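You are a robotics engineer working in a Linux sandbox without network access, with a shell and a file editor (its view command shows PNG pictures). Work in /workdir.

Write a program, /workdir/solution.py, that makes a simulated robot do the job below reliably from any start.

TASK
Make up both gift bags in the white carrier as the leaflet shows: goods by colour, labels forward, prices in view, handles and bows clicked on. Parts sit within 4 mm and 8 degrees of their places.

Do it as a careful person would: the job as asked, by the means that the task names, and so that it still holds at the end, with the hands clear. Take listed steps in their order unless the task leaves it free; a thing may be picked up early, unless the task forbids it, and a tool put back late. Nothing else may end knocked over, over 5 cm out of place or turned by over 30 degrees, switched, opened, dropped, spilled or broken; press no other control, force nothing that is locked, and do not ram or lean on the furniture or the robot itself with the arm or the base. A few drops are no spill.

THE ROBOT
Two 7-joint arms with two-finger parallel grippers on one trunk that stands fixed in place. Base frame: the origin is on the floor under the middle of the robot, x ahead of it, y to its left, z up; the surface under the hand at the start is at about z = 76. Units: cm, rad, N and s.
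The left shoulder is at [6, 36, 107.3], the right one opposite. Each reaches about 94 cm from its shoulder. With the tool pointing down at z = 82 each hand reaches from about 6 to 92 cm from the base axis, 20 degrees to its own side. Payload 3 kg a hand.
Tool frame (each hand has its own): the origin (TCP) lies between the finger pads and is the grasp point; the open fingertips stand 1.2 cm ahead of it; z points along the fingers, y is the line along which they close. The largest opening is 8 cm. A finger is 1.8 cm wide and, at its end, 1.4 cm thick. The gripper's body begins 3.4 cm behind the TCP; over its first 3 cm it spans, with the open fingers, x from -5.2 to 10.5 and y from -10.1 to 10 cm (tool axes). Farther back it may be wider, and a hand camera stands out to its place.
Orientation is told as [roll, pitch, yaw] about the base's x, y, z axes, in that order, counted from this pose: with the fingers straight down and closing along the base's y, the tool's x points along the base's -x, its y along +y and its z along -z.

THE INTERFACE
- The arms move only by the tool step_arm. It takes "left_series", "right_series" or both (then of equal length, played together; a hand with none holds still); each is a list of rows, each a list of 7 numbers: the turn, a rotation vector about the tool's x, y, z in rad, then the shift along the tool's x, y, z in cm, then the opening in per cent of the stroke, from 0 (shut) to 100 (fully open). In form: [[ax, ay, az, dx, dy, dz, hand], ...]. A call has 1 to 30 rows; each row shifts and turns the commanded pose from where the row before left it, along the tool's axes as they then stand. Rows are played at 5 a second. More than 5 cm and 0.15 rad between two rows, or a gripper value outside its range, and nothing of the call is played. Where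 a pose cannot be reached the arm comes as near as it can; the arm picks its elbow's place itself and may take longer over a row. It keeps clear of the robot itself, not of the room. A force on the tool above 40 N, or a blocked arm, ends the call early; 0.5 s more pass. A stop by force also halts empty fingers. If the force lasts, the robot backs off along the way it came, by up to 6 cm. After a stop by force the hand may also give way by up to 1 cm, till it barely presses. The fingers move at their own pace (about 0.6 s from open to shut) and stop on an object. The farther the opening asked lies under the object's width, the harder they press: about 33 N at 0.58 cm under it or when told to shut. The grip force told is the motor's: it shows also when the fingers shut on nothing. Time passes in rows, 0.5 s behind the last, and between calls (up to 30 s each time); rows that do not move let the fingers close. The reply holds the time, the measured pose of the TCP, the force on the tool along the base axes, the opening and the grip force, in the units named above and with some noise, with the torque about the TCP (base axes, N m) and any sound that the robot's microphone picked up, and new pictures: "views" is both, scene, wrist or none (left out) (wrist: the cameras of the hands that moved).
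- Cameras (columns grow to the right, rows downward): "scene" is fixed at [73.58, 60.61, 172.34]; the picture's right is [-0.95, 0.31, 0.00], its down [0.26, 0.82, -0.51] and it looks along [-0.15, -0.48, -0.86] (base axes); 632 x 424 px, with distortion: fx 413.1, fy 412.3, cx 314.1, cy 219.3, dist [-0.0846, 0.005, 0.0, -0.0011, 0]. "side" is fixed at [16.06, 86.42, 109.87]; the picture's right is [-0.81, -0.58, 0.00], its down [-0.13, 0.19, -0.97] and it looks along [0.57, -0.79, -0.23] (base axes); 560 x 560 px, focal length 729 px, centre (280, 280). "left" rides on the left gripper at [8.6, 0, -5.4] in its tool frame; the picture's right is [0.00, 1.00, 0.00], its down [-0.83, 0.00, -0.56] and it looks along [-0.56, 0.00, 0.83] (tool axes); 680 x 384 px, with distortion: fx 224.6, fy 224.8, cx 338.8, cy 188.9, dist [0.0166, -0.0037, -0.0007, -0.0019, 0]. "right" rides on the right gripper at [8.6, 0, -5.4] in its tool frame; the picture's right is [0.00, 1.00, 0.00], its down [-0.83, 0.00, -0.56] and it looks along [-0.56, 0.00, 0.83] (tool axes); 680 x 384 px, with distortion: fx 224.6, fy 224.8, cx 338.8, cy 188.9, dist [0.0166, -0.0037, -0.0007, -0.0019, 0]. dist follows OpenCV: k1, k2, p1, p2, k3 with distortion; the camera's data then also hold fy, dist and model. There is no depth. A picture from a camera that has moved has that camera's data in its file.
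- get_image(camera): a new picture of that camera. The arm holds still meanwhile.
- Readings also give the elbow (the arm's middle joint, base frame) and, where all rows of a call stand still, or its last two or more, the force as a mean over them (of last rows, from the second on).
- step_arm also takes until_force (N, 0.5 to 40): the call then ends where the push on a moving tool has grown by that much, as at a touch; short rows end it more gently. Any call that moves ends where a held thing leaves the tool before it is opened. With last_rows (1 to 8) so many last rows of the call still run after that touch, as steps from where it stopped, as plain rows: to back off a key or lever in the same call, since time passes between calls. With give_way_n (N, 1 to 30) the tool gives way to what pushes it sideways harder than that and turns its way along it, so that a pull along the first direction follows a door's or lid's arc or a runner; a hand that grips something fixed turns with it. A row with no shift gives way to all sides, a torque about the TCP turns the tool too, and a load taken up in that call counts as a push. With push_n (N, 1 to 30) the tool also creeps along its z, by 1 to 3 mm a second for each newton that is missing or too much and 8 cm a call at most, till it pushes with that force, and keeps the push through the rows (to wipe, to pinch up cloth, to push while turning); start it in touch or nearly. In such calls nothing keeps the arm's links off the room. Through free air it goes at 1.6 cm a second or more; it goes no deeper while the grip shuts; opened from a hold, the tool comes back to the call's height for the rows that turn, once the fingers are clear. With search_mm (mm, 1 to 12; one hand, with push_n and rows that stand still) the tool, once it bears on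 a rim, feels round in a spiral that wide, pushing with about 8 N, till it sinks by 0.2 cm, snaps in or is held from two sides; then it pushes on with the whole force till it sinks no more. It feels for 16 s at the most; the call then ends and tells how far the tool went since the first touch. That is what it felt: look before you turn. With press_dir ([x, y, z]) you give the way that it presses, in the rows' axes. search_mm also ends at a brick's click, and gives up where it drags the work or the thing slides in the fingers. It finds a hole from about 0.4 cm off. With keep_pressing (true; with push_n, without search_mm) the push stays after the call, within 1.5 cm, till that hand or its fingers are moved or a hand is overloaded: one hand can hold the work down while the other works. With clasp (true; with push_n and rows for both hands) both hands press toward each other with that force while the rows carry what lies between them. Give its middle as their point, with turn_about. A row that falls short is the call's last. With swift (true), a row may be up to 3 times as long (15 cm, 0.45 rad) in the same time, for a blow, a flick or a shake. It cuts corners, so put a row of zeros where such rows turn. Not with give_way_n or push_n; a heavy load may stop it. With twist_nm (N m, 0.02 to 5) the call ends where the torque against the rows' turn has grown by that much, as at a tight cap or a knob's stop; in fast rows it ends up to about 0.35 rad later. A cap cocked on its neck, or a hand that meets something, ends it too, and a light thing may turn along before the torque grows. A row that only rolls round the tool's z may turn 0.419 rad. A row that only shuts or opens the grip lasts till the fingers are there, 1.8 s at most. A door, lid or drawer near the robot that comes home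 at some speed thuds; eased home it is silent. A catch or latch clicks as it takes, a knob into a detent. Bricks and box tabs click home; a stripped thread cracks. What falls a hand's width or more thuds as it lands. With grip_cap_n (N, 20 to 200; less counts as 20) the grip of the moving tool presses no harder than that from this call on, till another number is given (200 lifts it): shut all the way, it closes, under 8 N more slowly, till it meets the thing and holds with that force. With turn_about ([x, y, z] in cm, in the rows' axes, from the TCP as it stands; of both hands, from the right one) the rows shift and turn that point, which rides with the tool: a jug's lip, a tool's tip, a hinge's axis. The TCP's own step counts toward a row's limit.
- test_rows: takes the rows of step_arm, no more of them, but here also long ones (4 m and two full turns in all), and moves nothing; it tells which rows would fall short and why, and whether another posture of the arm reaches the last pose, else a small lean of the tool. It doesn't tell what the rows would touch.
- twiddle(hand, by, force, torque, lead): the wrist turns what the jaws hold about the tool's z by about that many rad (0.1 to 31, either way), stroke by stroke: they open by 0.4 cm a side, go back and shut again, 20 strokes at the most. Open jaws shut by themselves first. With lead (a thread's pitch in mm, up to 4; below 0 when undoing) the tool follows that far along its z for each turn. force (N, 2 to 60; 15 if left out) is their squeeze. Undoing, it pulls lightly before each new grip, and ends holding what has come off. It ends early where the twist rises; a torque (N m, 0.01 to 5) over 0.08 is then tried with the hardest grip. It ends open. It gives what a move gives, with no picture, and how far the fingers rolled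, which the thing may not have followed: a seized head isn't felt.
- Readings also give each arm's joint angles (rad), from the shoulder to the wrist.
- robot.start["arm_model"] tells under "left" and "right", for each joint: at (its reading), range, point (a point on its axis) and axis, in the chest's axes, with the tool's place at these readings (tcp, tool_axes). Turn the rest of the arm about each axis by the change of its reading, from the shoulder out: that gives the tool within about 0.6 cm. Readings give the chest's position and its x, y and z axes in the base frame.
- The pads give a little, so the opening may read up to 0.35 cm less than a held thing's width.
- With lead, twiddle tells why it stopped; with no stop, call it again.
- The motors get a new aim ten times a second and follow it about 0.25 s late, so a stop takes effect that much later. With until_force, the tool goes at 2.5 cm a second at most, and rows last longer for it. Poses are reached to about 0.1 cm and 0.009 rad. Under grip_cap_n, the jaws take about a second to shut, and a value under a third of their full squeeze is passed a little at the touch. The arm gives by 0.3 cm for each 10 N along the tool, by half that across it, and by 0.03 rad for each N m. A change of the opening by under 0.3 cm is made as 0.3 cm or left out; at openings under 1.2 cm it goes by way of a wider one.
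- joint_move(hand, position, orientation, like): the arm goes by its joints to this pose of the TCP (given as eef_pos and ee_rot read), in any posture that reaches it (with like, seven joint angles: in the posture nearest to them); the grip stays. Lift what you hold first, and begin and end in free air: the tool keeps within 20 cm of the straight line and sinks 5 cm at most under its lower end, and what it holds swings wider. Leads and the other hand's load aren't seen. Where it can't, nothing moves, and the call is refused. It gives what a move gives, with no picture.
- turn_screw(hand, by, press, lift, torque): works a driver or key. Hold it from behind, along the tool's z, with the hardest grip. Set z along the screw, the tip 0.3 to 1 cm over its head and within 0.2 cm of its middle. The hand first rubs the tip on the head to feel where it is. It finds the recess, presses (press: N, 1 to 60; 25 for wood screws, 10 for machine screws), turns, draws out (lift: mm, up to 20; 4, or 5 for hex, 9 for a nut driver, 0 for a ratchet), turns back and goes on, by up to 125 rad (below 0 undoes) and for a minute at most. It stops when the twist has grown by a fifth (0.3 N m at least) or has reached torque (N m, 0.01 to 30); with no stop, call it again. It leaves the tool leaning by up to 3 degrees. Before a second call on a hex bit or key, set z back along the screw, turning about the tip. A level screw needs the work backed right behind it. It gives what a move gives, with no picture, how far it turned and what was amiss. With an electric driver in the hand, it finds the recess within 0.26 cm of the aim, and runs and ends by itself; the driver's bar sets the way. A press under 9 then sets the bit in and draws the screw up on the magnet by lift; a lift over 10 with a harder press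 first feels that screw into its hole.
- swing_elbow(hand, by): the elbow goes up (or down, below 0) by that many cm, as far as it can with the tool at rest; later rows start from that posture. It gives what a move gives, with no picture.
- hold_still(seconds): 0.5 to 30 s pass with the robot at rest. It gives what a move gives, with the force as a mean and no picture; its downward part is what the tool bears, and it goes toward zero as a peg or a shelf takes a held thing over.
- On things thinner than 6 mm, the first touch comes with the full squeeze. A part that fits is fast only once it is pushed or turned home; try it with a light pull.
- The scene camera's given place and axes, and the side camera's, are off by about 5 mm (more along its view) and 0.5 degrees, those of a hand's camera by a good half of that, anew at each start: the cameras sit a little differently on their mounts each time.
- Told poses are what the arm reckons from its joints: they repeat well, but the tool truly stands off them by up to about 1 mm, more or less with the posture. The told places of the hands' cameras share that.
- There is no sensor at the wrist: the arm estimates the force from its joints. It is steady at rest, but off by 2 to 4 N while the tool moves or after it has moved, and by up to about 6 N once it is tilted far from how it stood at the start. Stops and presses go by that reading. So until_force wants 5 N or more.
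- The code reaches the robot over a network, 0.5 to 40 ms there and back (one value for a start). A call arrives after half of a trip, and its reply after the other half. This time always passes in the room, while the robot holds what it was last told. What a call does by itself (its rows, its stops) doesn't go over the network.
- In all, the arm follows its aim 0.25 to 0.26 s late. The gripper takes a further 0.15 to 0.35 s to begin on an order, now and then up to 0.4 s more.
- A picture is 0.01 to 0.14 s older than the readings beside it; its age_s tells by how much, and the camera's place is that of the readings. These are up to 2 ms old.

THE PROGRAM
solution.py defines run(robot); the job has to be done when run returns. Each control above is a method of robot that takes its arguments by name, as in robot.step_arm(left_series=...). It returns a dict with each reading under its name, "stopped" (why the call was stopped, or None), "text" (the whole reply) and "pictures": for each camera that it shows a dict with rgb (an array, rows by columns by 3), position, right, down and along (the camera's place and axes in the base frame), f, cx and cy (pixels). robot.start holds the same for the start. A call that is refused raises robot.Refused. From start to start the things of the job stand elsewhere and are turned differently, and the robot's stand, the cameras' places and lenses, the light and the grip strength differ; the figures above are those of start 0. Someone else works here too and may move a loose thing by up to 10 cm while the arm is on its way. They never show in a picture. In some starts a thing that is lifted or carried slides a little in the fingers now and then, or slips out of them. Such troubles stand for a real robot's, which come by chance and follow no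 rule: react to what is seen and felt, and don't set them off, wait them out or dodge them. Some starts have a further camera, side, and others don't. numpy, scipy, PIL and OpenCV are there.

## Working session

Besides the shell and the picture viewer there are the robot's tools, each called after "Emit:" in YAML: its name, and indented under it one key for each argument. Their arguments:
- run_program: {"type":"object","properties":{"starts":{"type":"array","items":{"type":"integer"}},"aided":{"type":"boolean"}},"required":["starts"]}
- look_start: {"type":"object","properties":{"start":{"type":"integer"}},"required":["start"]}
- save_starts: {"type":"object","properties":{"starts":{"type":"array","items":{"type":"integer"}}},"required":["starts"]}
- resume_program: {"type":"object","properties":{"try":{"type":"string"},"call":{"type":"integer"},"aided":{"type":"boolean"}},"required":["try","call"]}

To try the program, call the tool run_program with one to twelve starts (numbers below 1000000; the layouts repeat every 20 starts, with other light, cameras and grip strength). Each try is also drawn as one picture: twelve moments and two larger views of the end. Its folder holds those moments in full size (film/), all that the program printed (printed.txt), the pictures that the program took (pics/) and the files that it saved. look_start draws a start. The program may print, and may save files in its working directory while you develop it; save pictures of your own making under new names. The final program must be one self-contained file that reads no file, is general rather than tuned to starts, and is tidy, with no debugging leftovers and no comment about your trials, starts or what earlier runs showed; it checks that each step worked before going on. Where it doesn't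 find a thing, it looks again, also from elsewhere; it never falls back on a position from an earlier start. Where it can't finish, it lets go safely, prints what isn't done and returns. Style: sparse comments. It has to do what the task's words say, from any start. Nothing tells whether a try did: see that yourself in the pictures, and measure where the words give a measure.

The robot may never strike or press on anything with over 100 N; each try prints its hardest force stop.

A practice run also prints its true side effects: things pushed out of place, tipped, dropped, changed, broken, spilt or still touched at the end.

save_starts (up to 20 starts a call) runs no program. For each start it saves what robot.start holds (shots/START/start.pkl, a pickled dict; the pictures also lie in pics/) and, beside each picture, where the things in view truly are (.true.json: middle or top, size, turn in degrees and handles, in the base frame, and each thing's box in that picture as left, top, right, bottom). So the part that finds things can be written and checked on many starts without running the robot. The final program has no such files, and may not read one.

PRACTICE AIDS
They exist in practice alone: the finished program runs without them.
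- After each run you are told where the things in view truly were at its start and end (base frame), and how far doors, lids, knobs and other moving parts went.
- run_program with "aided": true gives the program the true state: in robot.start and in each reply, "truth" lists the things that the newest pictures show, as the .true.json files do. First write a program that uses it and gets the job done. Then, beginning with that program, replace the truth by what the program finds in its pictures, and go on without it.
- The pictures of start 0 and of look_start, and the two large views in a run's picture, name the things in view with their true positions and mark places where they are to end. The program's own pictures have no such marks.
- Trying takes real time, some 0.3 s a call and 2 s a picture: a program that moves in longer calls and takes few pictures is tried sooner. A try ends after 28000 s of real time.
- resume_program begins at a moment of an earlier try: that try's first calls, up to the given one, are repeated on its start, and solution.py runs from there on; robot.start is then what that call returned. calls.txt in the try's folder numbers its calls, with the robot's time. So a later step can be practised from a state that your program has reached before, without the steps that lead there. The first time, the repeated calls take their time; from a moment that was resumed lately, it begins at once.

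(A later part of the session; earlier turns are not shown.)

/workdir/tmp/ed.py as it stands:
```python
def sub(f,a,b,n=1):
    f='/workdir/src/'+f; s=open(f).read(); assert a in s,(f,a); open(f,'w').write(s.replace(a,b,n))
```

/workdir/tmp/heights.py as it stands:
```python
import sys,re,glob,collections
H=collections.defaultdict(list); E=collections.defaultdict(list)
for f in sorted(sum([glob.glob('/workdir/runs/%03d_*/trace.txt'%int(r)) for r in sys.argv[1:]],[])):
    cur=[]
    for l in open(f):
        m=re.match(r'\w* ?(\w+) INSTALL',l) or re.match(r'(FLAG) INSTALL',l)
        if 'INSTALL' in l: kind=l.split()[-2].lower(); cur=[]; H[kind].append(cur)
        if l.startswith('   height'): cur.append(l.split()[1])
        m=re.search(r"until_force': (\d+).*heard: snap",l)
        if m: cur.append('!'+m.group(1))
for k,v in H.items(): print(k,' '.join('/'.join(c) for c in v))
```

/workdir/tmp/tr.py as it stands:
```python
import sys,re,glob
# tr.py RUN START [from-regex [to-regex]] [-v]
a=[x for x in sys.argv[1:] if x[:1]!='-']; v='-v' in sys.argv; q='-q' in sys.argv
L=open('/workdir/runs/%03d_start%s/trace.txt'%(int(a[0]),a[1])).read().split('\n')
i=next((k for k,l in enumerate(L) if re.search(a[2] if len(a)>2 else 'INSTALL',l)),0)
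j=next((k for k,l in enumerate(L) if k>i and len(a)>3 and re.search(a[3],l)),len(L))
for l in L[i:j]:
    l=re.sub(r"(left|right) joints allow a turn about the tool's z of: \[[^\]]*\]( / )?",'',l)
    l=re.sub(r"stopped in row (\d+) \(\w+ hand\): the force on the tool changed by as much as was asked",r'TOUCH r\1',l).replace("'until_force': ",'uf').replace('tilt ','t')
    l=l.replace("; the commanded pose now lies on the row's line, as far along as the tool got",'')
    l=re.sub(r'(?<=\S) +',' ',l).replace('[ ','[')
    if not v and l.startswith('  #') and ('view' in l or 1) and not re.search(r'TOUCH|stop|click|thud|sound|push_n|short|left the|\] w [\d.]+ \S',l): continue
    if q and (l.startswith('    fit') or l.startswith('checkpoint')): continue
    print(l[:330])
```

```bash
cd /workdir
cp -r src tmp/src_019; python tmp/tr.py 19 81 'PURPLE GEL' 'PURPLE HANDLE' | grep -v -E "leaflet|checkpoint" | cut -c1-175 | head -70
```

```text
PURPLE GEL INSTALL
 purple gel fetch right seat c2.1 w3.6 [0.00 0.00 15.40|180.0 30.0 -15.0]
    fit [68] purple gel s0.18/0.41/0.39 n63 d [-1.36 1.44 -0.01|0.3 0.5 -16.1] err [22.82 19.14 -0.49] yaw -148.4 t0.9/0 
   !! fetch Astray the purple gel has moved
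 purple gel seek
    fit [69, 70, 71, 72, 73] purple gel s0.16/0.22 n165 d [-0.00 -0.00 0.00|0.0 0.0 0.0] err [22.82 19.14 -0.49] yaw -148.4 t0.9/0 LOST
    fit [87, 79, 88, 80, 71, 85, 77, 84] carrier s0.79/0.79 n4729 d [0.00 0.04 0.03|0.2 0.0 0.1] err [0.1 -0.09 0.05] yaw 0.0 t0.2/0 
    fit [71, 69, 72, 73, 70, 85, 89, 88] purple gel s0.17/0.21 n251 d [-0.00 -0.00 0.00|0.0 0.0 0.0] err [22.82 19.14 -0.49] yaw -148.4 t0.9/0 LOST
    find purple gel True s0.33 [85.07 -21.93 75.64|-0.4 3.0 161.7] unfaced err [22.82 21.05 -1.17] yaw -108.3 t3.1/0
    fit [70, 73, 83, 82, 89, 85, 69, 84] orange gel s0.51/0.52 n671 d [0.00 -0.04 -0.01|-0.2 -0.1 -1.0] err [0.08 0.04 0.02] yaw 3.4 t0.6/0 
    fit [83, 82, 89, 84, 85, 81, 74, 69] purple mist s0.35/0.35 n429 d [0.00 -0.00 0.00|0.0 0.0 0.0] err [-21.88 -21.38 -0.86] yaw -173.6 t1.2/0 LOST
    find purple mist True s0.37 [61.37 -43.09 77.07|0.4 1.0 14.9] unfaced err [-22.26 -21.52 0.26] yaw 111.9 t1.1/0
    fit [84, 83, 89, 85, 82, 73, 87, 70] orange mist s0.63/0.63 n951 d [-0.04 -0.03 -0.01|0.1 0.2 1.1] err [0.13 -0.11 0.11] yaw 2.0 t0.4/0 
    fit [70, 73, 72, 85, 83, 71, 82, 84] purple handle s0.79/0.79 n1419 d [-0.01 0.00 -0.02|0.0 0.0 0.2] err [0.06 -0.05 -0.05] yaw -0.1 t0.1/0 
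    fit [73, 70, 71, 69, 72, 85, 82, 84] orange handle s0.77/0.77 n1395 d [-0.00 0.08 -0.05|0.2 -0.0 -0.0] err [0.01 -0.04 -0.06] yaw -0.1 t0.1/0 
    fit [84, 86, 87, 85, 70, 89, 73, 88] purple bow s0.67/0.66 n710 d [0.02 0.07 -0.00|-0.9 0.3 -1.5] err [0.1 -0.02 0.06] yaw -0.4 t68.6/67 
    fit [69, 72, 70, 85, 88, 73, 71, 84] orange bow s0.61/0.60 n655 d [-0.01 -0.02 0.04|1.6 -0.6 1.8] err [0.15 -0.06 -0.07] yaw 0.6 t103.9/101 
 purple gel inspect
    find purple gel True s0.39 [55.51 -62.43 74.68|0.4 0.3 72.5] unfaced err [-6.21 -19.51 -2.12] yaw 162.5 t0.5/0
    fit [90, 91, 92, 93, 94] purple gel s0.11/0.11 n99 d [0.00 -0.00 -0.00|0.0 0.0 0.0] err [22.82 21.05 -1.17] yaw -108.3 t3.1/0 LOST
   !! inspect Astray the purple gel is not where it was
 purple gel seek
    fit [95, 96, 97, 98, 99] purple gel s0.05/0.06 n53 d [0.00 -0.00 -0.00|0.0 0.0 0.0] err [22.82 21.05 -1.17] yaw -108.3 t3.1/0 LOST
    fit [113, 105, 114, 106, 111, 103, 110, 98] carrier s0.79/0.79 n4354 d [0.00 -0.03 0.05|0.2 -0.1 -0.1] err [0.07 -0.09 0.1 ] yaw -0.1 t0.4/0 
    fit [99, 96, 95, 98, 97, 115, 111, 114] purple gel s0.05/0.05 n59 d [0.00 -0.00 -0.00|0.0 0.0 0.0] err [22.82 21.05 -1.17] yaw -108.3 t3.1/0 LOST
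    find purple gel True s0.55 [61.48 -42.82 76.80|-1.5 0.3 -95.0] err [-0.11 0.02 0. ] yaw -5.0 t1.5/0
    fit [109, 108, 115, 111, 96, 97, 99, 110] orange gel s0.57/0.58 n688 d [0.00 -0.00 0.00|-0.0 -0.3 -2.1] err [0.08 0.04 0.02] yaw 1.3 t0.3/0 
    fit [109, 108, 115, 110, 111, 98, 107, 100] purple mist s0.35/0.44/0.36 n150 d [-0.00 -0.00 0.00|0.0 0.0 0.0] err [-11.76 -23.42 7.86] yaw 104.9 t1.1/90 LOST
    find purple mist True s0.73 [82.99 -19.80 79.04|90.5 -0.0 -90.2] unfaced err [-0.01 -0.06 0.05] yaw -0.2 t90.5/90
    fit [110, 109, 115, 111, 108, 113, 97, 112] orange mist s0.63/0.63 n897 d [0.05 0.02 0.00|0.0 -0.4 -1.6] err [0.15 -0.06 0.11] yaw 0.4 t0.3/0 
    fit [97, 95, 111, 96, 99, 109, 98, 108] purple handle s0.86/0.86 n1584 d [-0.02 -0.01 -0.02|-0.0 0.0 -0.0] err [0.05 -0.02 -0.07] yaw -0.1 t0.1/0 
    fit [99, 96, 97, 95, 98, 111, 108, 110] orange handle s0.78/0.79 n1561 d [-0.04 0.01 0.01|0.1 -0.0 0.1] err [0.02 -0. -0.05] yaw -0.0 t0.1/0 
    fit [110, 112, 97, 111, 113, 115, 109, 114] purple bow s0.63/0.63 n724 d [-0.01 -0.01 -0.02|0.1 -0.2 0.8] err [0.08 -0.03 0.04] yaw -0.2 t68.7/67 
    fit [98, 97, 111, 114, 96, 99, 110, 113] orange bow s0.21/0.28 n275 d [-0.00 0.00 -0.00|0.0 0.0 0.0] err [3.85 0.84 -0.57] yaw -96.4 t103.9/81 LOST
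    find orange bow True s0.62 [63.48 -21.62 78.89|82.7 25.4 0.6] err [0.1 0.01 -0.01] yaw 0.6 t83.4/81
 purple gel fetch right seat c2.1 w3.6 [0.00 0.00 15.40|180.0 -30.0 135.0]
    fit [116] purple gel s0.85/0.83 n65 d [0.10 -0.17 -0.09|-0.2 -0.0 0.1] err [-0.29 -0.06 -0.08] yaw -4.9 t1.8/0 
 purple gel seat
    fit [117, 118, 119] purple gel s0.61/0.56/0.61 n350 d [-0.08 0.00 0.09|0.0 0.5 2.2] err [-0.19 -0.17 0.04] yaw -3.1 t0.5/1 
    fit [117, 118, 119] purple tote s0.60/0.62/0.60 n708 d [-0.00 0.02 -0.05|-0.4 -0.1 0.1] err [-0.07 -0.08 0.03] yaw -0.0 t0.3/0 
  #357 747.6 r 10 {uf6} [76.65 10.23 92.86] F [-0.7 -2.2 1.3] w 3.61 TOUCH r7
   height 0.05
 purple gel verify
    fit [120, 121] purple gel s0.68/0.64/0.68 n110 d [0.07 0.07 -0.04|-0.9 -1.1 -1.9] err [-0.19 -0.23 0.04] yaw -5.8 t1.6/0 
    fit [120, 121] purple tote s0.70/0.71/0.70 n743 d [0.01 0.06 0.02|-0.2 0.0 0.0] err [-0.01 -0.01 0.05] yaw 0.0 t0.2/0 
 = purple gel [0.32 -0.14 -0.00|-0.9 -1.2 -1.8] True real 1301s
ORANGE GEL INSTALL
 orange gel fetch right seat c0.6 w3.6 [0.00 0.00 15.40|-180.0 0.0 -105.0]
    fit [122] orange gel s0.62/0.61 n116 d [0.08 0.04 -0.02|0.0 -0.1 0.3] err [0.12 -0.04 -0. ] yaw 1.6 t0.2/0 
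 orange gel seat
    fit [123, 124, 125] orange gel s0.57/0.58/0.57 n380 d [0.12 -0.12 0.03|-0.5 -1.2 -1.3] err [0.02 -0.17 -0. ] yaw 0.3 t1.3/1 
    fit [123, 124, 125] orange tote s0.58/0.62/0.58 n742 d [0.00 0.07 -0.03|-0.5 -0.1 -0.1] err [-0.01 -0.01 0.07] yaw -0.2 t0.2/0 
  #384 808.2 r 10 {uf6} [76.73 -7.33 92.83] F [-1.5 0.6 -0.7] w 3.58 TOUCH r7
   height -0.01
 orange gel verify
    fit [126, 127] orange gel s0.63/0.58/0.63 n142 d [-0.16 0.37 -0.07|2.5 0.5 -5.5] err [0.3 -0.12 -0. ] yaw -4.7 t2.5/0 
    fit [126, 127] orange tote s0.64/0.70/0.64 n608 d [0.00 -0.03 0.02|-0.1 -0.1 -0.1] err [-0.05 -0.03 0.09] yaw -0.3 t0.1/0 
    fit [126, 127, 128, 129, 130] orange gel s0.50/0.51/0.50 n297 d [-0.14 -0.05 -0.05|-1.0 -0.2 0.1] err [-0.11 -0.13 0.02] yaw 0.9 t1.1/0 
    fit [126, 127, 128, 129, 130] orange tote s0.62/0.64/0.62 n1448 d [-0.05 0.03 0.02|-0.1 -0.0 -0.1] err [0.01 0.02 0.09] yaw -0.3 t0.1/0 
 = orange gel [0.03 -0.18 -0.06|-0.9 -0.4 0.2] True real 1427s
PURPLE MIST INSTALL
 purple mist inspect
    find purple mist True s0.63 [82.93 -19.72 78.98|90.3 0.0 -90.3] unfaced err [-0.07 0.04 0.02] yaw -0.3 t90.3/90
 purple mist seek
    fit [136, 137, 138, 139, 140] purple mist s0.64/0.64 n547 d [0.08 0.01 -0.05|0.2 0.1 1.8] err [-0.02 -0.04 0.03] yaw -0.2 t90.6/90 
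 purple mist inspect
    find purple mist True s0.66 [82.93 -19.74 79.04|90.5 0.0 -90.5] unfaced err [-0.07 0.04 0.06] yaw -0.5 t90.5/90
 purple mist seek
    fit [146, 147, 148, 149, 150] purple mist s0.66/0.64 n549 d [0.06 -0.03 -0.05|-0.0 0.3 2.6] err [-0.02 -0.01 0.03] yaw -0.2 t90.5/90 
 purple mist inspect
```

```bash
cd /workdir && python tmp/tr.py 19 81 'ORANGE HANDLE' 'seek' -v | grep -v view | cut -c1-220 | head -50
```

```text
ORANGE HANDLE INSTALL
checkpoint 641
 orange handle fetch right seat c1.5 w0.5 [0.00 0.00 16.10|180.0 7.5 0.0]
  #642 1498.2 l 15 [40.05 44.08 111.99] F [1.4 -0.2 -3. ] w 7.98 
  #643 1504.2 l joint_move {'hand': 'left'} [39.95 43.98 112.03] F [2.1 0.2 -1.3] w 7.98 
  #644 1508.2 r 17 [85.57 -34.16 98.9 ] F [0.7 1.9 1.4] w 2.44 
    fit [228] orange handle s0.74/0.76 n155 d [0.19 0.03 -0.04|0.1 0.1 -0.2] err [0.05 -0.09 -0.09] yaw -0.2 t0.3/0 
  #646 1509.4 r 3 [85.26 -34.38 97.24] F [-0.3 0.4 0.8] w 2.44 
  #647 1511.3 r 7 {uf7} [85.28 -33.94 94.25] F [-1. 0.8 -0.7] w 2.44 
  #648 1513.1 r 6 {uf6} [85.38 -33.78 92.84] F [-1.7 0. 0.7] w 2.44 
  #649 1514.4 r 2 [85.38 -33.77 92.83] F [-1.6 0.1 0.6] w 0.5 
  #650 1516.3 r 7 [85.35 -33.74 98.29] F [-2.3 -0.4 2.2] w 0.5 
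 orange handle seat
  #651 1517.3 l 2 [39.99 44.01 112.03] F [0. 0.8 -1.4] w 7.98 
  #652 1523.0 r 24 [74.23 -9.94 109.03] F [-2.2 0.9 -0.2] w 0.5 
  #654 1527.1 l 17 [65.26 -0.58 100.08] F [0.9 0.1 -0.3] w 7.98 
  #656 1534.0 l 30 [39.5 -7.66 105.48] F [4.9 -0.9 0.2] w 7.98 
  #657 1534.7 l 15 [39.32 -8.32 107.6 ] F [4. -2.3 -1.7] w 7.98 left hand out of reach, approached as far as the arm can: row 1 (row 1: the arm would meet the other arm; short by 0.3 cm and 0.017 rad)
   !! seat Trouble the pose was not reached
  #658 1535.8 r 3 [74.18 -9.93 109.06] F [-1.9 0.8 0.4] w 0.5 
 orange handle seat
  #659 1541.5 l 25 [40.09 44. 112.24] F [0.3 -0.3 -1. ] w 7.98 
  #661 1545.6 l 17 [65.23 -0.75 100.3 ] F [1.6 -0.2 -0.5] w 7.98 
  #663 1553.3 l 30 [39.32 -6.96 106.15] F [0. -0.6 -1.3] w 7.98 
  #664 1554.2 l 15 [39.15 -8. 108.14] F [1.8 -0.8 -2.3] w 7.98 left hand out of reach, approached as far as the arm can: row 2 (row 2: the arm would meet the other arm; short by 2.6 cm and 0.122 rad)
   !! seat Trouble the pose was not reached
  #665 1555.3 r 3 [74.18 -9.92 109.04] F [-0.4 1.3 -1.3] w 0.5 
 orange handle seat
  #666 1560.9 l 25 [40.13 43.99 111.88] F [2. -1.5 -1.1] w 7.98 
  #668 1565.8 l 17 [65.15 -0.76 100.29] F [1.2 -0.9 0.6] w 7.98 
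  #670 1572.7 l 30 [39.19 -6.92 106.41] F [1.6 -1.6 -1.8] w 7.98 
  #671 1573.7 l 15 [39.03 -7.96 108.5 ] F [3.2 -2. -2.5] w 7.98 left hand out of reach, approached as far as the arm can: row 2 (row 2: the arm would meet the other arm; short by 2.4 cm and 0.122 rad)
   !! seat Trouble the pose was not reached
  #672 1574.8 r 3 [74.19 -9.92 109.04] F [-0.2 0.1 1.3] w 0.5 
 orange handle seat
  #673 1580.4 l 25 [39.86 43.9 111.93] F [1.8 -2.1 -2.8] w 7.98 
  #674 1582.6 l joint_move {'hand': 'left'} [40.01 44.01 112.02] F [-0.8 0.2 -0.4] w 7.98 
  #676 1586.8 l 17 [64.99 -0.8 100.29] F [2.6 -0.6 -1.7] w 7.98 
  #678 1593.7 l 30 [39.19 -6.42 104. ] F [1.9 -2.5 -2.4] w 7.98 
  #679 1594.7 l 16 [39.03 -7.94 107.74] F [0.7 -2.1 -1.3] w 7.98 left hand out of reach, approached as far as the arm can: row 2 (row 2: the arm would meet the other arm; short by 0.6 cm and 0.035 rad)
   !! seat Trouble the pose was not reached
  #680 1595.8 r 3 [74.18 -9.92 109.04] F [-2.6 -1.4 -0.7] w 0.5 
 orange handle seat
  #681 1601.4 l 25 [39.86 43.98 112.13] F [0.8 0.8 -1.3] w 7.98 
  #683 1605.6 l 17 [65.21 -0.54 100.28] F [1.9 0. 0.6] w 7.98 
  #685 1613.2 l 30 [39.42 -6.93 106.06] F [2.3 -0.1 -2. ] w 7.98 
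  #686 1614.3 l 15 [39.23 -8.05 108.35] F [1.6 -1.2 -1.2] w 7.98 left hand out of reach, approached as far as the arm can: row 2 (row 2: the arm would meet the other arm; short by 2.5 cm and 0.122 rad)
   !! seat Trouble the pose was not reached
 orange handle put_down
 orange handle rest
```

```bash
cd /workdir && ls && wc -l src/*.py
```

```text
build.sh
pics
runs
shots
solution.py
src
start0
tmp
   142 src/a_geom.py
   200 src/b_shapes.py
    67 src/b_templates.py
   156 src/c_parts.py
   172 src/d_sight.py
    12 src/e1.py
    24 src/e2.py
    39 src/e3.py
    41 src/e4.py
    71 src/e5.py
     7 src/e6.py
    52 src/e_calib.py
   238 src/f_find.py
   257 src/g_motion.py
   298 src/h_plan.py
   132 src/i_look.py
   102 src/j_track.py
   313 src/k_work.py
    67 src/m_main.py
   111 src/x_dev.py
    92 src/x_explore.py
    42 src/xlib.py
  2635 total
```

```bash
cd /workdir && cat src/k_work.py src/m_main.py
```

```text
# ---------------------------------------------------------------- handling the parts

# How high above its seat a part meets the rim that it has to pass.
ENTRY = {"tote": 1.45, "flag": 2.5, "pouf": 2.5, "gel": 9.05, "mist": 9.05, "handle": 2.55, "bow": 1.2}
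CLICKING = ("handle", "bow")
SETBACKS = 4


class Astray(Trouble):
    """A thing is not where it was thought to be."""

    def __init__(self, thing, what):
        super().__init__(f"the {thing.name} {what}")
        self.thing = thing


def grips(arm, grasp):
    least = 0.3 if grasp.use == SHIFTS else 0.45 * grasp.width - 0.03
    return least < arm.width < grasp.width + 0.8


def sidesteps(kind):
    """The small changes of place to try in turn for a part that sticks; the first and the last are none."""
    along, across = ([frame(s * 0.17 * axis) for s in (1, -1)] for axis in (EX, EY))
    about = [turn(EZ, s * (1.3 if kind in ("tote", "handle") else 4)) for s in (1, -1)]
    return [np.eye(4), *across, *(about if kind == "bow" else along), *(across if kind == "bow" else about), np.eye(4)]


class Job:
    def __init__(self, rig):
        self.rig, self.shunned, self.redone, self.doubted, self.inspected = rig, [], [], None, None

    def measure(self, views, *things, spreads=None):
        return measure(things, views, self.rig.known(*things), spreads)

    def expect(self, views, *things, spreads=None):
        """Measures things that must be there. One that has just been looked into is trusted for once."""
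        doubted, self.doubted = self.doubted, None
        for thing in self.measure(views, *things, spreads=spreads):
            if thing is not doubted:
                self.doubted = thing
                raise Astray(thing, "is not where it was")

    def look(self, thing, points, count, distance, views=()):
        """More pictures of a thing, by the nearer free hand if it can take them."""
        rig, found = self.rig, []
        for arm in sorted(rig.arms, key=lambda arm: -arm.side * thing.middle[1]):
            if len(found) < max(2, count - 1) and not arm.load:
                if not arm.other.load:
                    rig.clear(arm)
                found += glances(rig, arm, points, [thing], count - len(found), distance, from_above, [*views, *found])
        return [*views, *found]

    def seek(self, thing):
        """Looks for a thing round where it was last; if it has gone from there, all over the table."""
        rig, line = self.rig, [thing]
        if thing.pose is None:
            found = find(thing, circuit(rig, 2), rig.known())
        else:
            while line[0].host:
                line.insert(0, line[0].host)
            before, views = line[0].pose, self.look(line[0], ring(*thing.middle[:2], TABLE + 4, 7, 12), 5, 26)
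            found = not any(self.measure(views, t) for t in line) and within(line[0], before, 1.5, 180)
            found = found or audit(rig, views + circuit(rig), thing)
        if not found:
            thing.lodge(None)
            thing.pose = None
            raise Trouble(f"the {thing.name} was not found")

    def inspect(self, part):
        """Finds a part's pose anew from close by, for those that can lie in ways that look alike from afar."""
        before, views = part.pose, self.look(part, dots(part), 5, 2.4 * part.shape.radius)
        if not find(part, views, self.rig.known(part)) or not within(part, before, 4, 181):
            part.put(before)
            self.expect(views, part)
        self.inspected = part.pose

    def take(self, arm, part, grasp):
        """Shuts the hand on a part that it stands off from."""
        rig, goal = self.rig, part.pose @ grasp.frame
        legs = ((STANDOFF - 1.5, 6, None), (1.5, 2.5, 7), (0, 1.5, 6))
        any(rig.creep(arm, goal @ shift(0, 0, -away), speed, until_force=force) for away, speed, force in legs)
        if apart(arm.pose, goal)[0] < 0.4:
            rig.set_jaws(arm, 0)
            if grips(arm, grasp):
                part.lodge(None)
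                arm.load, arm.grasp, part.holder = part, grasp, arm
                part.put(part.pose)
                part.squash(arm.width / grasp.width)
                return
        self.shunned.append((arm, grasp))
        rig.set_jaws(arm, grasp.opening)
        rig.slide(arm, goal @ shift(0, 0, -STANDOFF), 6)
        raise Astray(part, "could not be taken")

    def let_go(self, arm):
        arm.disown()
        self.rig.set_jaws(arm, arm.grasp.opening)
        self.rig.slide(arm, arm.aim @ shift(0, 0, -STANDOFF), 6)

    def still_held(self, arm):
        part = arm.load
        if part and not grips(arm, arm.grasp):
            arm.disown()
            raise Astray(part, "slipped out of the hand")

    def stand_off(self, arm, part, grasp):
        arm.opening = grasp.opening
        if not self.rig.reach(arm, part.pose @ grasp.frame @ shift(0, 0, -STANDOFF)):
            self.shunned.append((arm, grasp))
            raise Trouble(f"no free way for the {arm.name} hand")

    def fetch(self, part, step):
        rig, arm, lift, before = self.rig, step.arm, lift_of(part), part.pose
        rig.clear(arm)
        self.stand_off(arm, part, step.grasp)
        self.expect([rig.shoot(arm)], part, spreads=[GLANCED])
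        if not within(part, before, 0.7, 8):
            raise Astray(part, "has moved")
        self.take(arm, part, step.grasp)
        rig.must(rig.slide(arm, moved(arm.aim, (0, 0, lift)), 5))
        self.still_held(arm)

    def carry(self, part, pose):
        arm = part.holder
        self.rig.clear(arm)
        self.rig.must(not self.rig.reach(arm, pose @ inv(arm.grip)) and f"no free way for the {part.name}")
        self.still_held(arm)

    def watch(self, part, host=None, drop=0):
        """Measures a held part by pictures from both hands; tells whether it is held much as was thought."""
        rig, arm, before = self.rig, part.holder, part.pose
        things, count, wish = [part, host] if host else [part], 2, from_aside
        points = np.vstack([dots(part)] + [dots(t, t.shape.high[2] - 3) for t in things[1:]])
        subjects, aiming = things, host and part.kind == "bow"
        if aiming:
            points, subjects, count = apply(part.pose, ring(0, 0, 0.6, 1.2, 16)), [host], 3
            wish = lambda ways: 2 * from_aside(ways) + 1.5 * (ways @ host.pose[:3, 1]) ** 2
        elif part.kind in BOTTLES:
            wish = lambda ways: from_aside(ways) + 1.2 * ways @ part.pose[:3, 1]
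        sweep = [Thing("hand", None, moved(arm.pose, (0, 0, -f * drop)), PALM) for f in (0.5, 1)]
        views = [rig.shoot(arm)]
        views += glances(rig, arm.other, points, subjects, count, 17, wish, views, sweep)
        self.still_held(arm)
        if not part.faced:
            self.measure(views, part)
            orient(part, views, rig.known(part))
        self.expect(views, *things)
        if aiming:
            sharpen(part, host, views, rig.known(*things))
        return within(part, before, 1.5, 10)

    def rest(self, part, pose, careful=True):
        rig, arm, lift = self.rig, part.holder, LIFT[part.kind]
        self.carry(part, moved(pose, (0, 0, lift)))
        careful = careful and standing(pose)
        if careful and not self.watch(part, drop=lift):
            return
        any(rig.creep(arm, moved(pose, (0, 0, height)) @ inv(arm.grip), speed, until_force=6)
            for height, speed in ((lift - 0.5, 2.5), (1, 2.5), (-1, 1)))
        self.let_go(arm)
        part.put(moved(pose, (part.pose - pose)[:3, 3] * (1, 1, 0)))
        if careful:
            self.expect([rig.shoot(a) for a in rig.arms], part)

    def hand_over(self, part, step):
        rig, giver, taker = self.rig, part.holder, part.holder.other
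        self.carry(part, step.pose)
        if self.watch(part) and passable(giver.grasp._replace(frame=inv(giver.grip)), step.taken):
            self.stand_off(taker, part, step.taken)
            self.still_held(giver)
            self.expect([rig.shoot(a) for a in rig.arms], part, spreads=[GLANCED])
            self.take(taker, part, step.taken)
            self.let_go(giver)
            self.still_held(taker)

    def lower(self, part, goal):
        """Lets a part down over the goal till it touches; returns how high above the goal that is."""
        rig, arm, entry = self.rig, part.holder, ENTRY[part.kind]
        height = lambda: part.pose[2, 3] - goal[2, 3]
        for level, speed in ((height(), 2.5), (entry + 1.2, 2.5), (entry + 0.3, 1.5), (entry - 0.8, 1), (0.7, 2.5), (-1, 1)):
            if level < height() + 0.3 and rig.creep(arm, moved(goal, (0, 0, level)) @ inv(arm.grip), speed, until_force=6):
                break
        self.still_held(arm)
        return height()

    def press(self, part, clicks):
        """Presses a part home, harder each time; tells whether it has clicked or else withstands a light pull."""
        rig, arm = self.rig, part.holder
        for force in (13, 21, 31):
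            if rig.clicks == clicks:
                rig.slide(arm, moved(arm.aim, (0, 0, -0.4 - force / 12)), 0.8, until_force=force)
        if rig.clicks > clicks:
            return True
        home, loads = arm.pose, []
        for height in (0.1, 1):
            rig.slide(arm, moved(home, (0, 0, height)), 1, still=3)
            loads.append(arm.force[2])
        rig.slide(arm, home, 1, until_force=12)
        return loads[1] < min(loads[0], 0) - 3.5

    def insert(self, part, goal):
        """Lets a lined-up part down into its seat, and presses it home if it is to click; tells whether it went."""
        rig, arm, clicks, least = self.rig, part.holder, self.rig.clicks, np.inf
        for sidestep in sidesteps(part.kind):
            if np.isfinite(least):
                rig.must(rig.slide(arm, moved(arm.aim, (0, 0, 0.8)), 2.5))
            height = self.lower(part, goal @ sidestep)
            if height < 0.45 or rig.clicks > clicks:
                break
            if height < least - 0.12:
                least, goal = height, goal @ sidestep
        if part.kind in CLICKING:
            return rig.clicks > clicks or -0.7 < height < 0.95 and self.press(part, clicks)
        return -0.7 < height < 0.45

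    def seat(self, part, host, seat):
        rig, arm, hover, before = self.rig, part.holder, HOVER[part.kind], host.pose
        self.carry(part, moved(host.pose @ seat, (0, 0, hover)))
        steady = self.watch(part, host, hover)
        host.put(levelled(host.pose))
        if not within(host, before, 0.7, 5):
            host.put(before)
            raise Astray(host, "has moved")
        if steady and not part.faced:
            part.put(part.pose @ turn(EZ, 120 if part.kind == "mist" else 180))
        elif steady:
            goal = host.pose @ seat
            rig.must(rig.creep(arm, moved(goal, (0, 0, hover)) @ inv(arm.grip)))
            try:
                if not self.insert(part, goal):
                    rig.slide(arm, moved(arm.aim, (0, 0, hover - part.pose[2, 3] + goal[2, 3])), 4)
                    raise Trouble(f"the {part.name} did not go in")
            except Astray:
                print(f"the {part.name} slipped out over its seat")
                part.put(goal)
                rig.set_jaws(arm, arm.grasp.opening)
                rig.slide(arm, arm.aim @ shift(0, 0, -STANDOFF), 6)
                self.verify(part, host, seat, False)
            else:
                self.let_go(arm)
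                self.verify(part, host, seat, part.kind in CLICKING)

    def verify(self, part, host, seat, fast):
        """Looks whether a part sits as it should. If it isn't fast, and sits askew, it is to be set anew."""
        part.lodge(host)
        views, left, stood = [self.rig.shoot(a) for a in self.rig.arms], part.pose, host.pose
        for closer in (False, True):
            if closer:
                host.put(stood)
                part.put(left)
                views = self.look(part, dots(part, part.shape.middle[2]), 3, 17, views)
            lost = part in self.measure(views, part, host, spreads=(RELEASED, None))
            host.put(levelled(host.pose))
            part.placed = fast or not lost and within(part, host.pose @ seat, 0.3 if part.kind == "pouf" else 0.7, 6)
            if part.placed:
                return
        part.placed = part in self.redone and not lost
        self.redone.append(part)
        if lost:
            raise Astray(part, "is not in its seat")

    def advance(self, part, host, seat):
        """Plans a part's way anew, and does the first step of it."""
        vague = part.kind == "bow" or not part.faced or not standing(part.pose)
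        if vague and not (part.holder or part.host) and part.pose is not self.inspected:
            self.inspect(part)
        step = plan(self.rig, part, host and host.pose @ seat, self.shunned)
        if step is None:
            raise Astray(part, "cannot be handled as it is")
        if not part.holder:
            self.fetch(part, step)
        elif step.action == "rest":
            self.rest(part, step.pose)
        elif step.action == "pass":
            self.hand_over(part, step)
        else:
            self.seat(part, host, seat)

    def install(self, part, host=None, seat=None):
        """Works a part into its seat or, with no host, onto its foot."""
        self.shunned, astray, setbacks = [], part if part.pose is None else None, 0
        for _ in range(25):
            try:
                if part.holder and setbacks:
                    self.rig.play(part.holder, [], 3)
                    self.still_held(part.holder)
                if astray and not astray.holder:
                    self.seek(astray)
                astray = None
                if part.placed if host else not part.holder and standing(part.pose):
                    return
                self.advance(part, host, seat)
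            except Trouble as trouble:
                print(trouble)
                astray, setbacks = getattr(trouble, "thing", None), setbacks + 1
                if part.pose is None or host and host.pose is None or setbacks > SETBACKS:
                    break
        if part.holder:
            self.put_down(part)

    def put_down(self, part):
        """Frees the hand: at a bare place if there is a way to one, else on whatever lies below."""
        rig, arm = self.rig, part.holder
        with suppress(Trouble):
            step = plan(rig, part, None)
            if step:
                self.rest(part, step.pose, careful=False)
        if arm.load:
            rig.slide(arm, moved(arm.aim, (0, 0, TABLE - dots(part)[:, 2].min() - 1)), 2.5, until_force=6)
            self.let_go(arm)


# ---------------------------------------------------------------- the job

Task = namedtuple("Task", "stage parts host seat")


def tasks(rig, named):
    """What the leaflet shows, in its order: for each seat the parts that will do, and the thing that it is in."""
    left, right = colours_shown(named["leaflet"], rig.overview)
    found = [Task(1, [named[f"{colour} tote"]], named["carrier"], pocket)
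             for colour, pocket in ((right, POCKETS[1]), (left, POCKETS[0]))]
    order = [(2, kind, colour) for colour in (right, left) for kind in ("flag", "pouf")]
    order += [(stage, kind, colour) for stage, kind in ((3, "gel"), (3, "mist"), (4, "handle"), (5, "bow"))
              for colour in (left, right)]
    for stage, kind, colour in order:
        parts = [t for t in rig.things if t.kind == kind and t.colour in (None, colour)]
        found.append(Task(stage, parts, named[f"{colour} {'handle' if kind == 'bow' else 'tote'}"], SEAT[kind]))
    return found


def is_done(task):
    return any(part.host is task.host and part.placed for part in task.parts)


def is_ready(task):
    return task.host.pose is not None and (task.host.placed or task.stage == 1)


def handiest(rig, task):
    def cost(part):
        step = part.pose is not None and plan(rig, part, task.host.pose @ task.seat)
        return step.cost if step else np.inf
    free = [part for part in task.parts if part.host is task.host] or [part for part in task.parts if not part.placed]
    return min(free, key=cost) if len(free) > 1 else free[0]


def work(rig, todo):
    job, tries = Job(rig), np.zeros(len(todo))
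    # A lying bottle is stood up first, while the bags are not yet in the way.
    for bottle in rig.known():
        if bottle.kind in BOTTLES and not standing(bottle.pose):
            job.install(bottle)
    while True:
        due = [i for i, task in enumerate(todo) if tries[i] < 2 and is_ready(task) and not is_done(task)]
        if not due:
            return
        i = min(due, key=lambda i: (todo[i].stage, tries[i]))
        tries[i] += 1
        job.install(handiest(rig, todo[i]), todo[i].host, todo[i].seat)


def run(robot):
    rig, todo = Rig(robot), []
    try:
        take_stock(rig)
        named = {t.name: t for t in rig.things}
        rig.must(named["leaflet"].pose is None and "the leaflet was not found")
        todo = tasks(rig, named)
        work(rig, todo)
    except Trouble as trouble:
        print(trouble)
    for arm in rig.arms:
        with suppress(Trouble):
            rig.clear(arm)
    undone = [f"{task.parts[0].name} onto {task.host.name}" for task in todo if not is_done(task)]
    print("Both bags are made up." if todo and not undone else "Not done: " + (", ".join(undone) or "both bags"))
```

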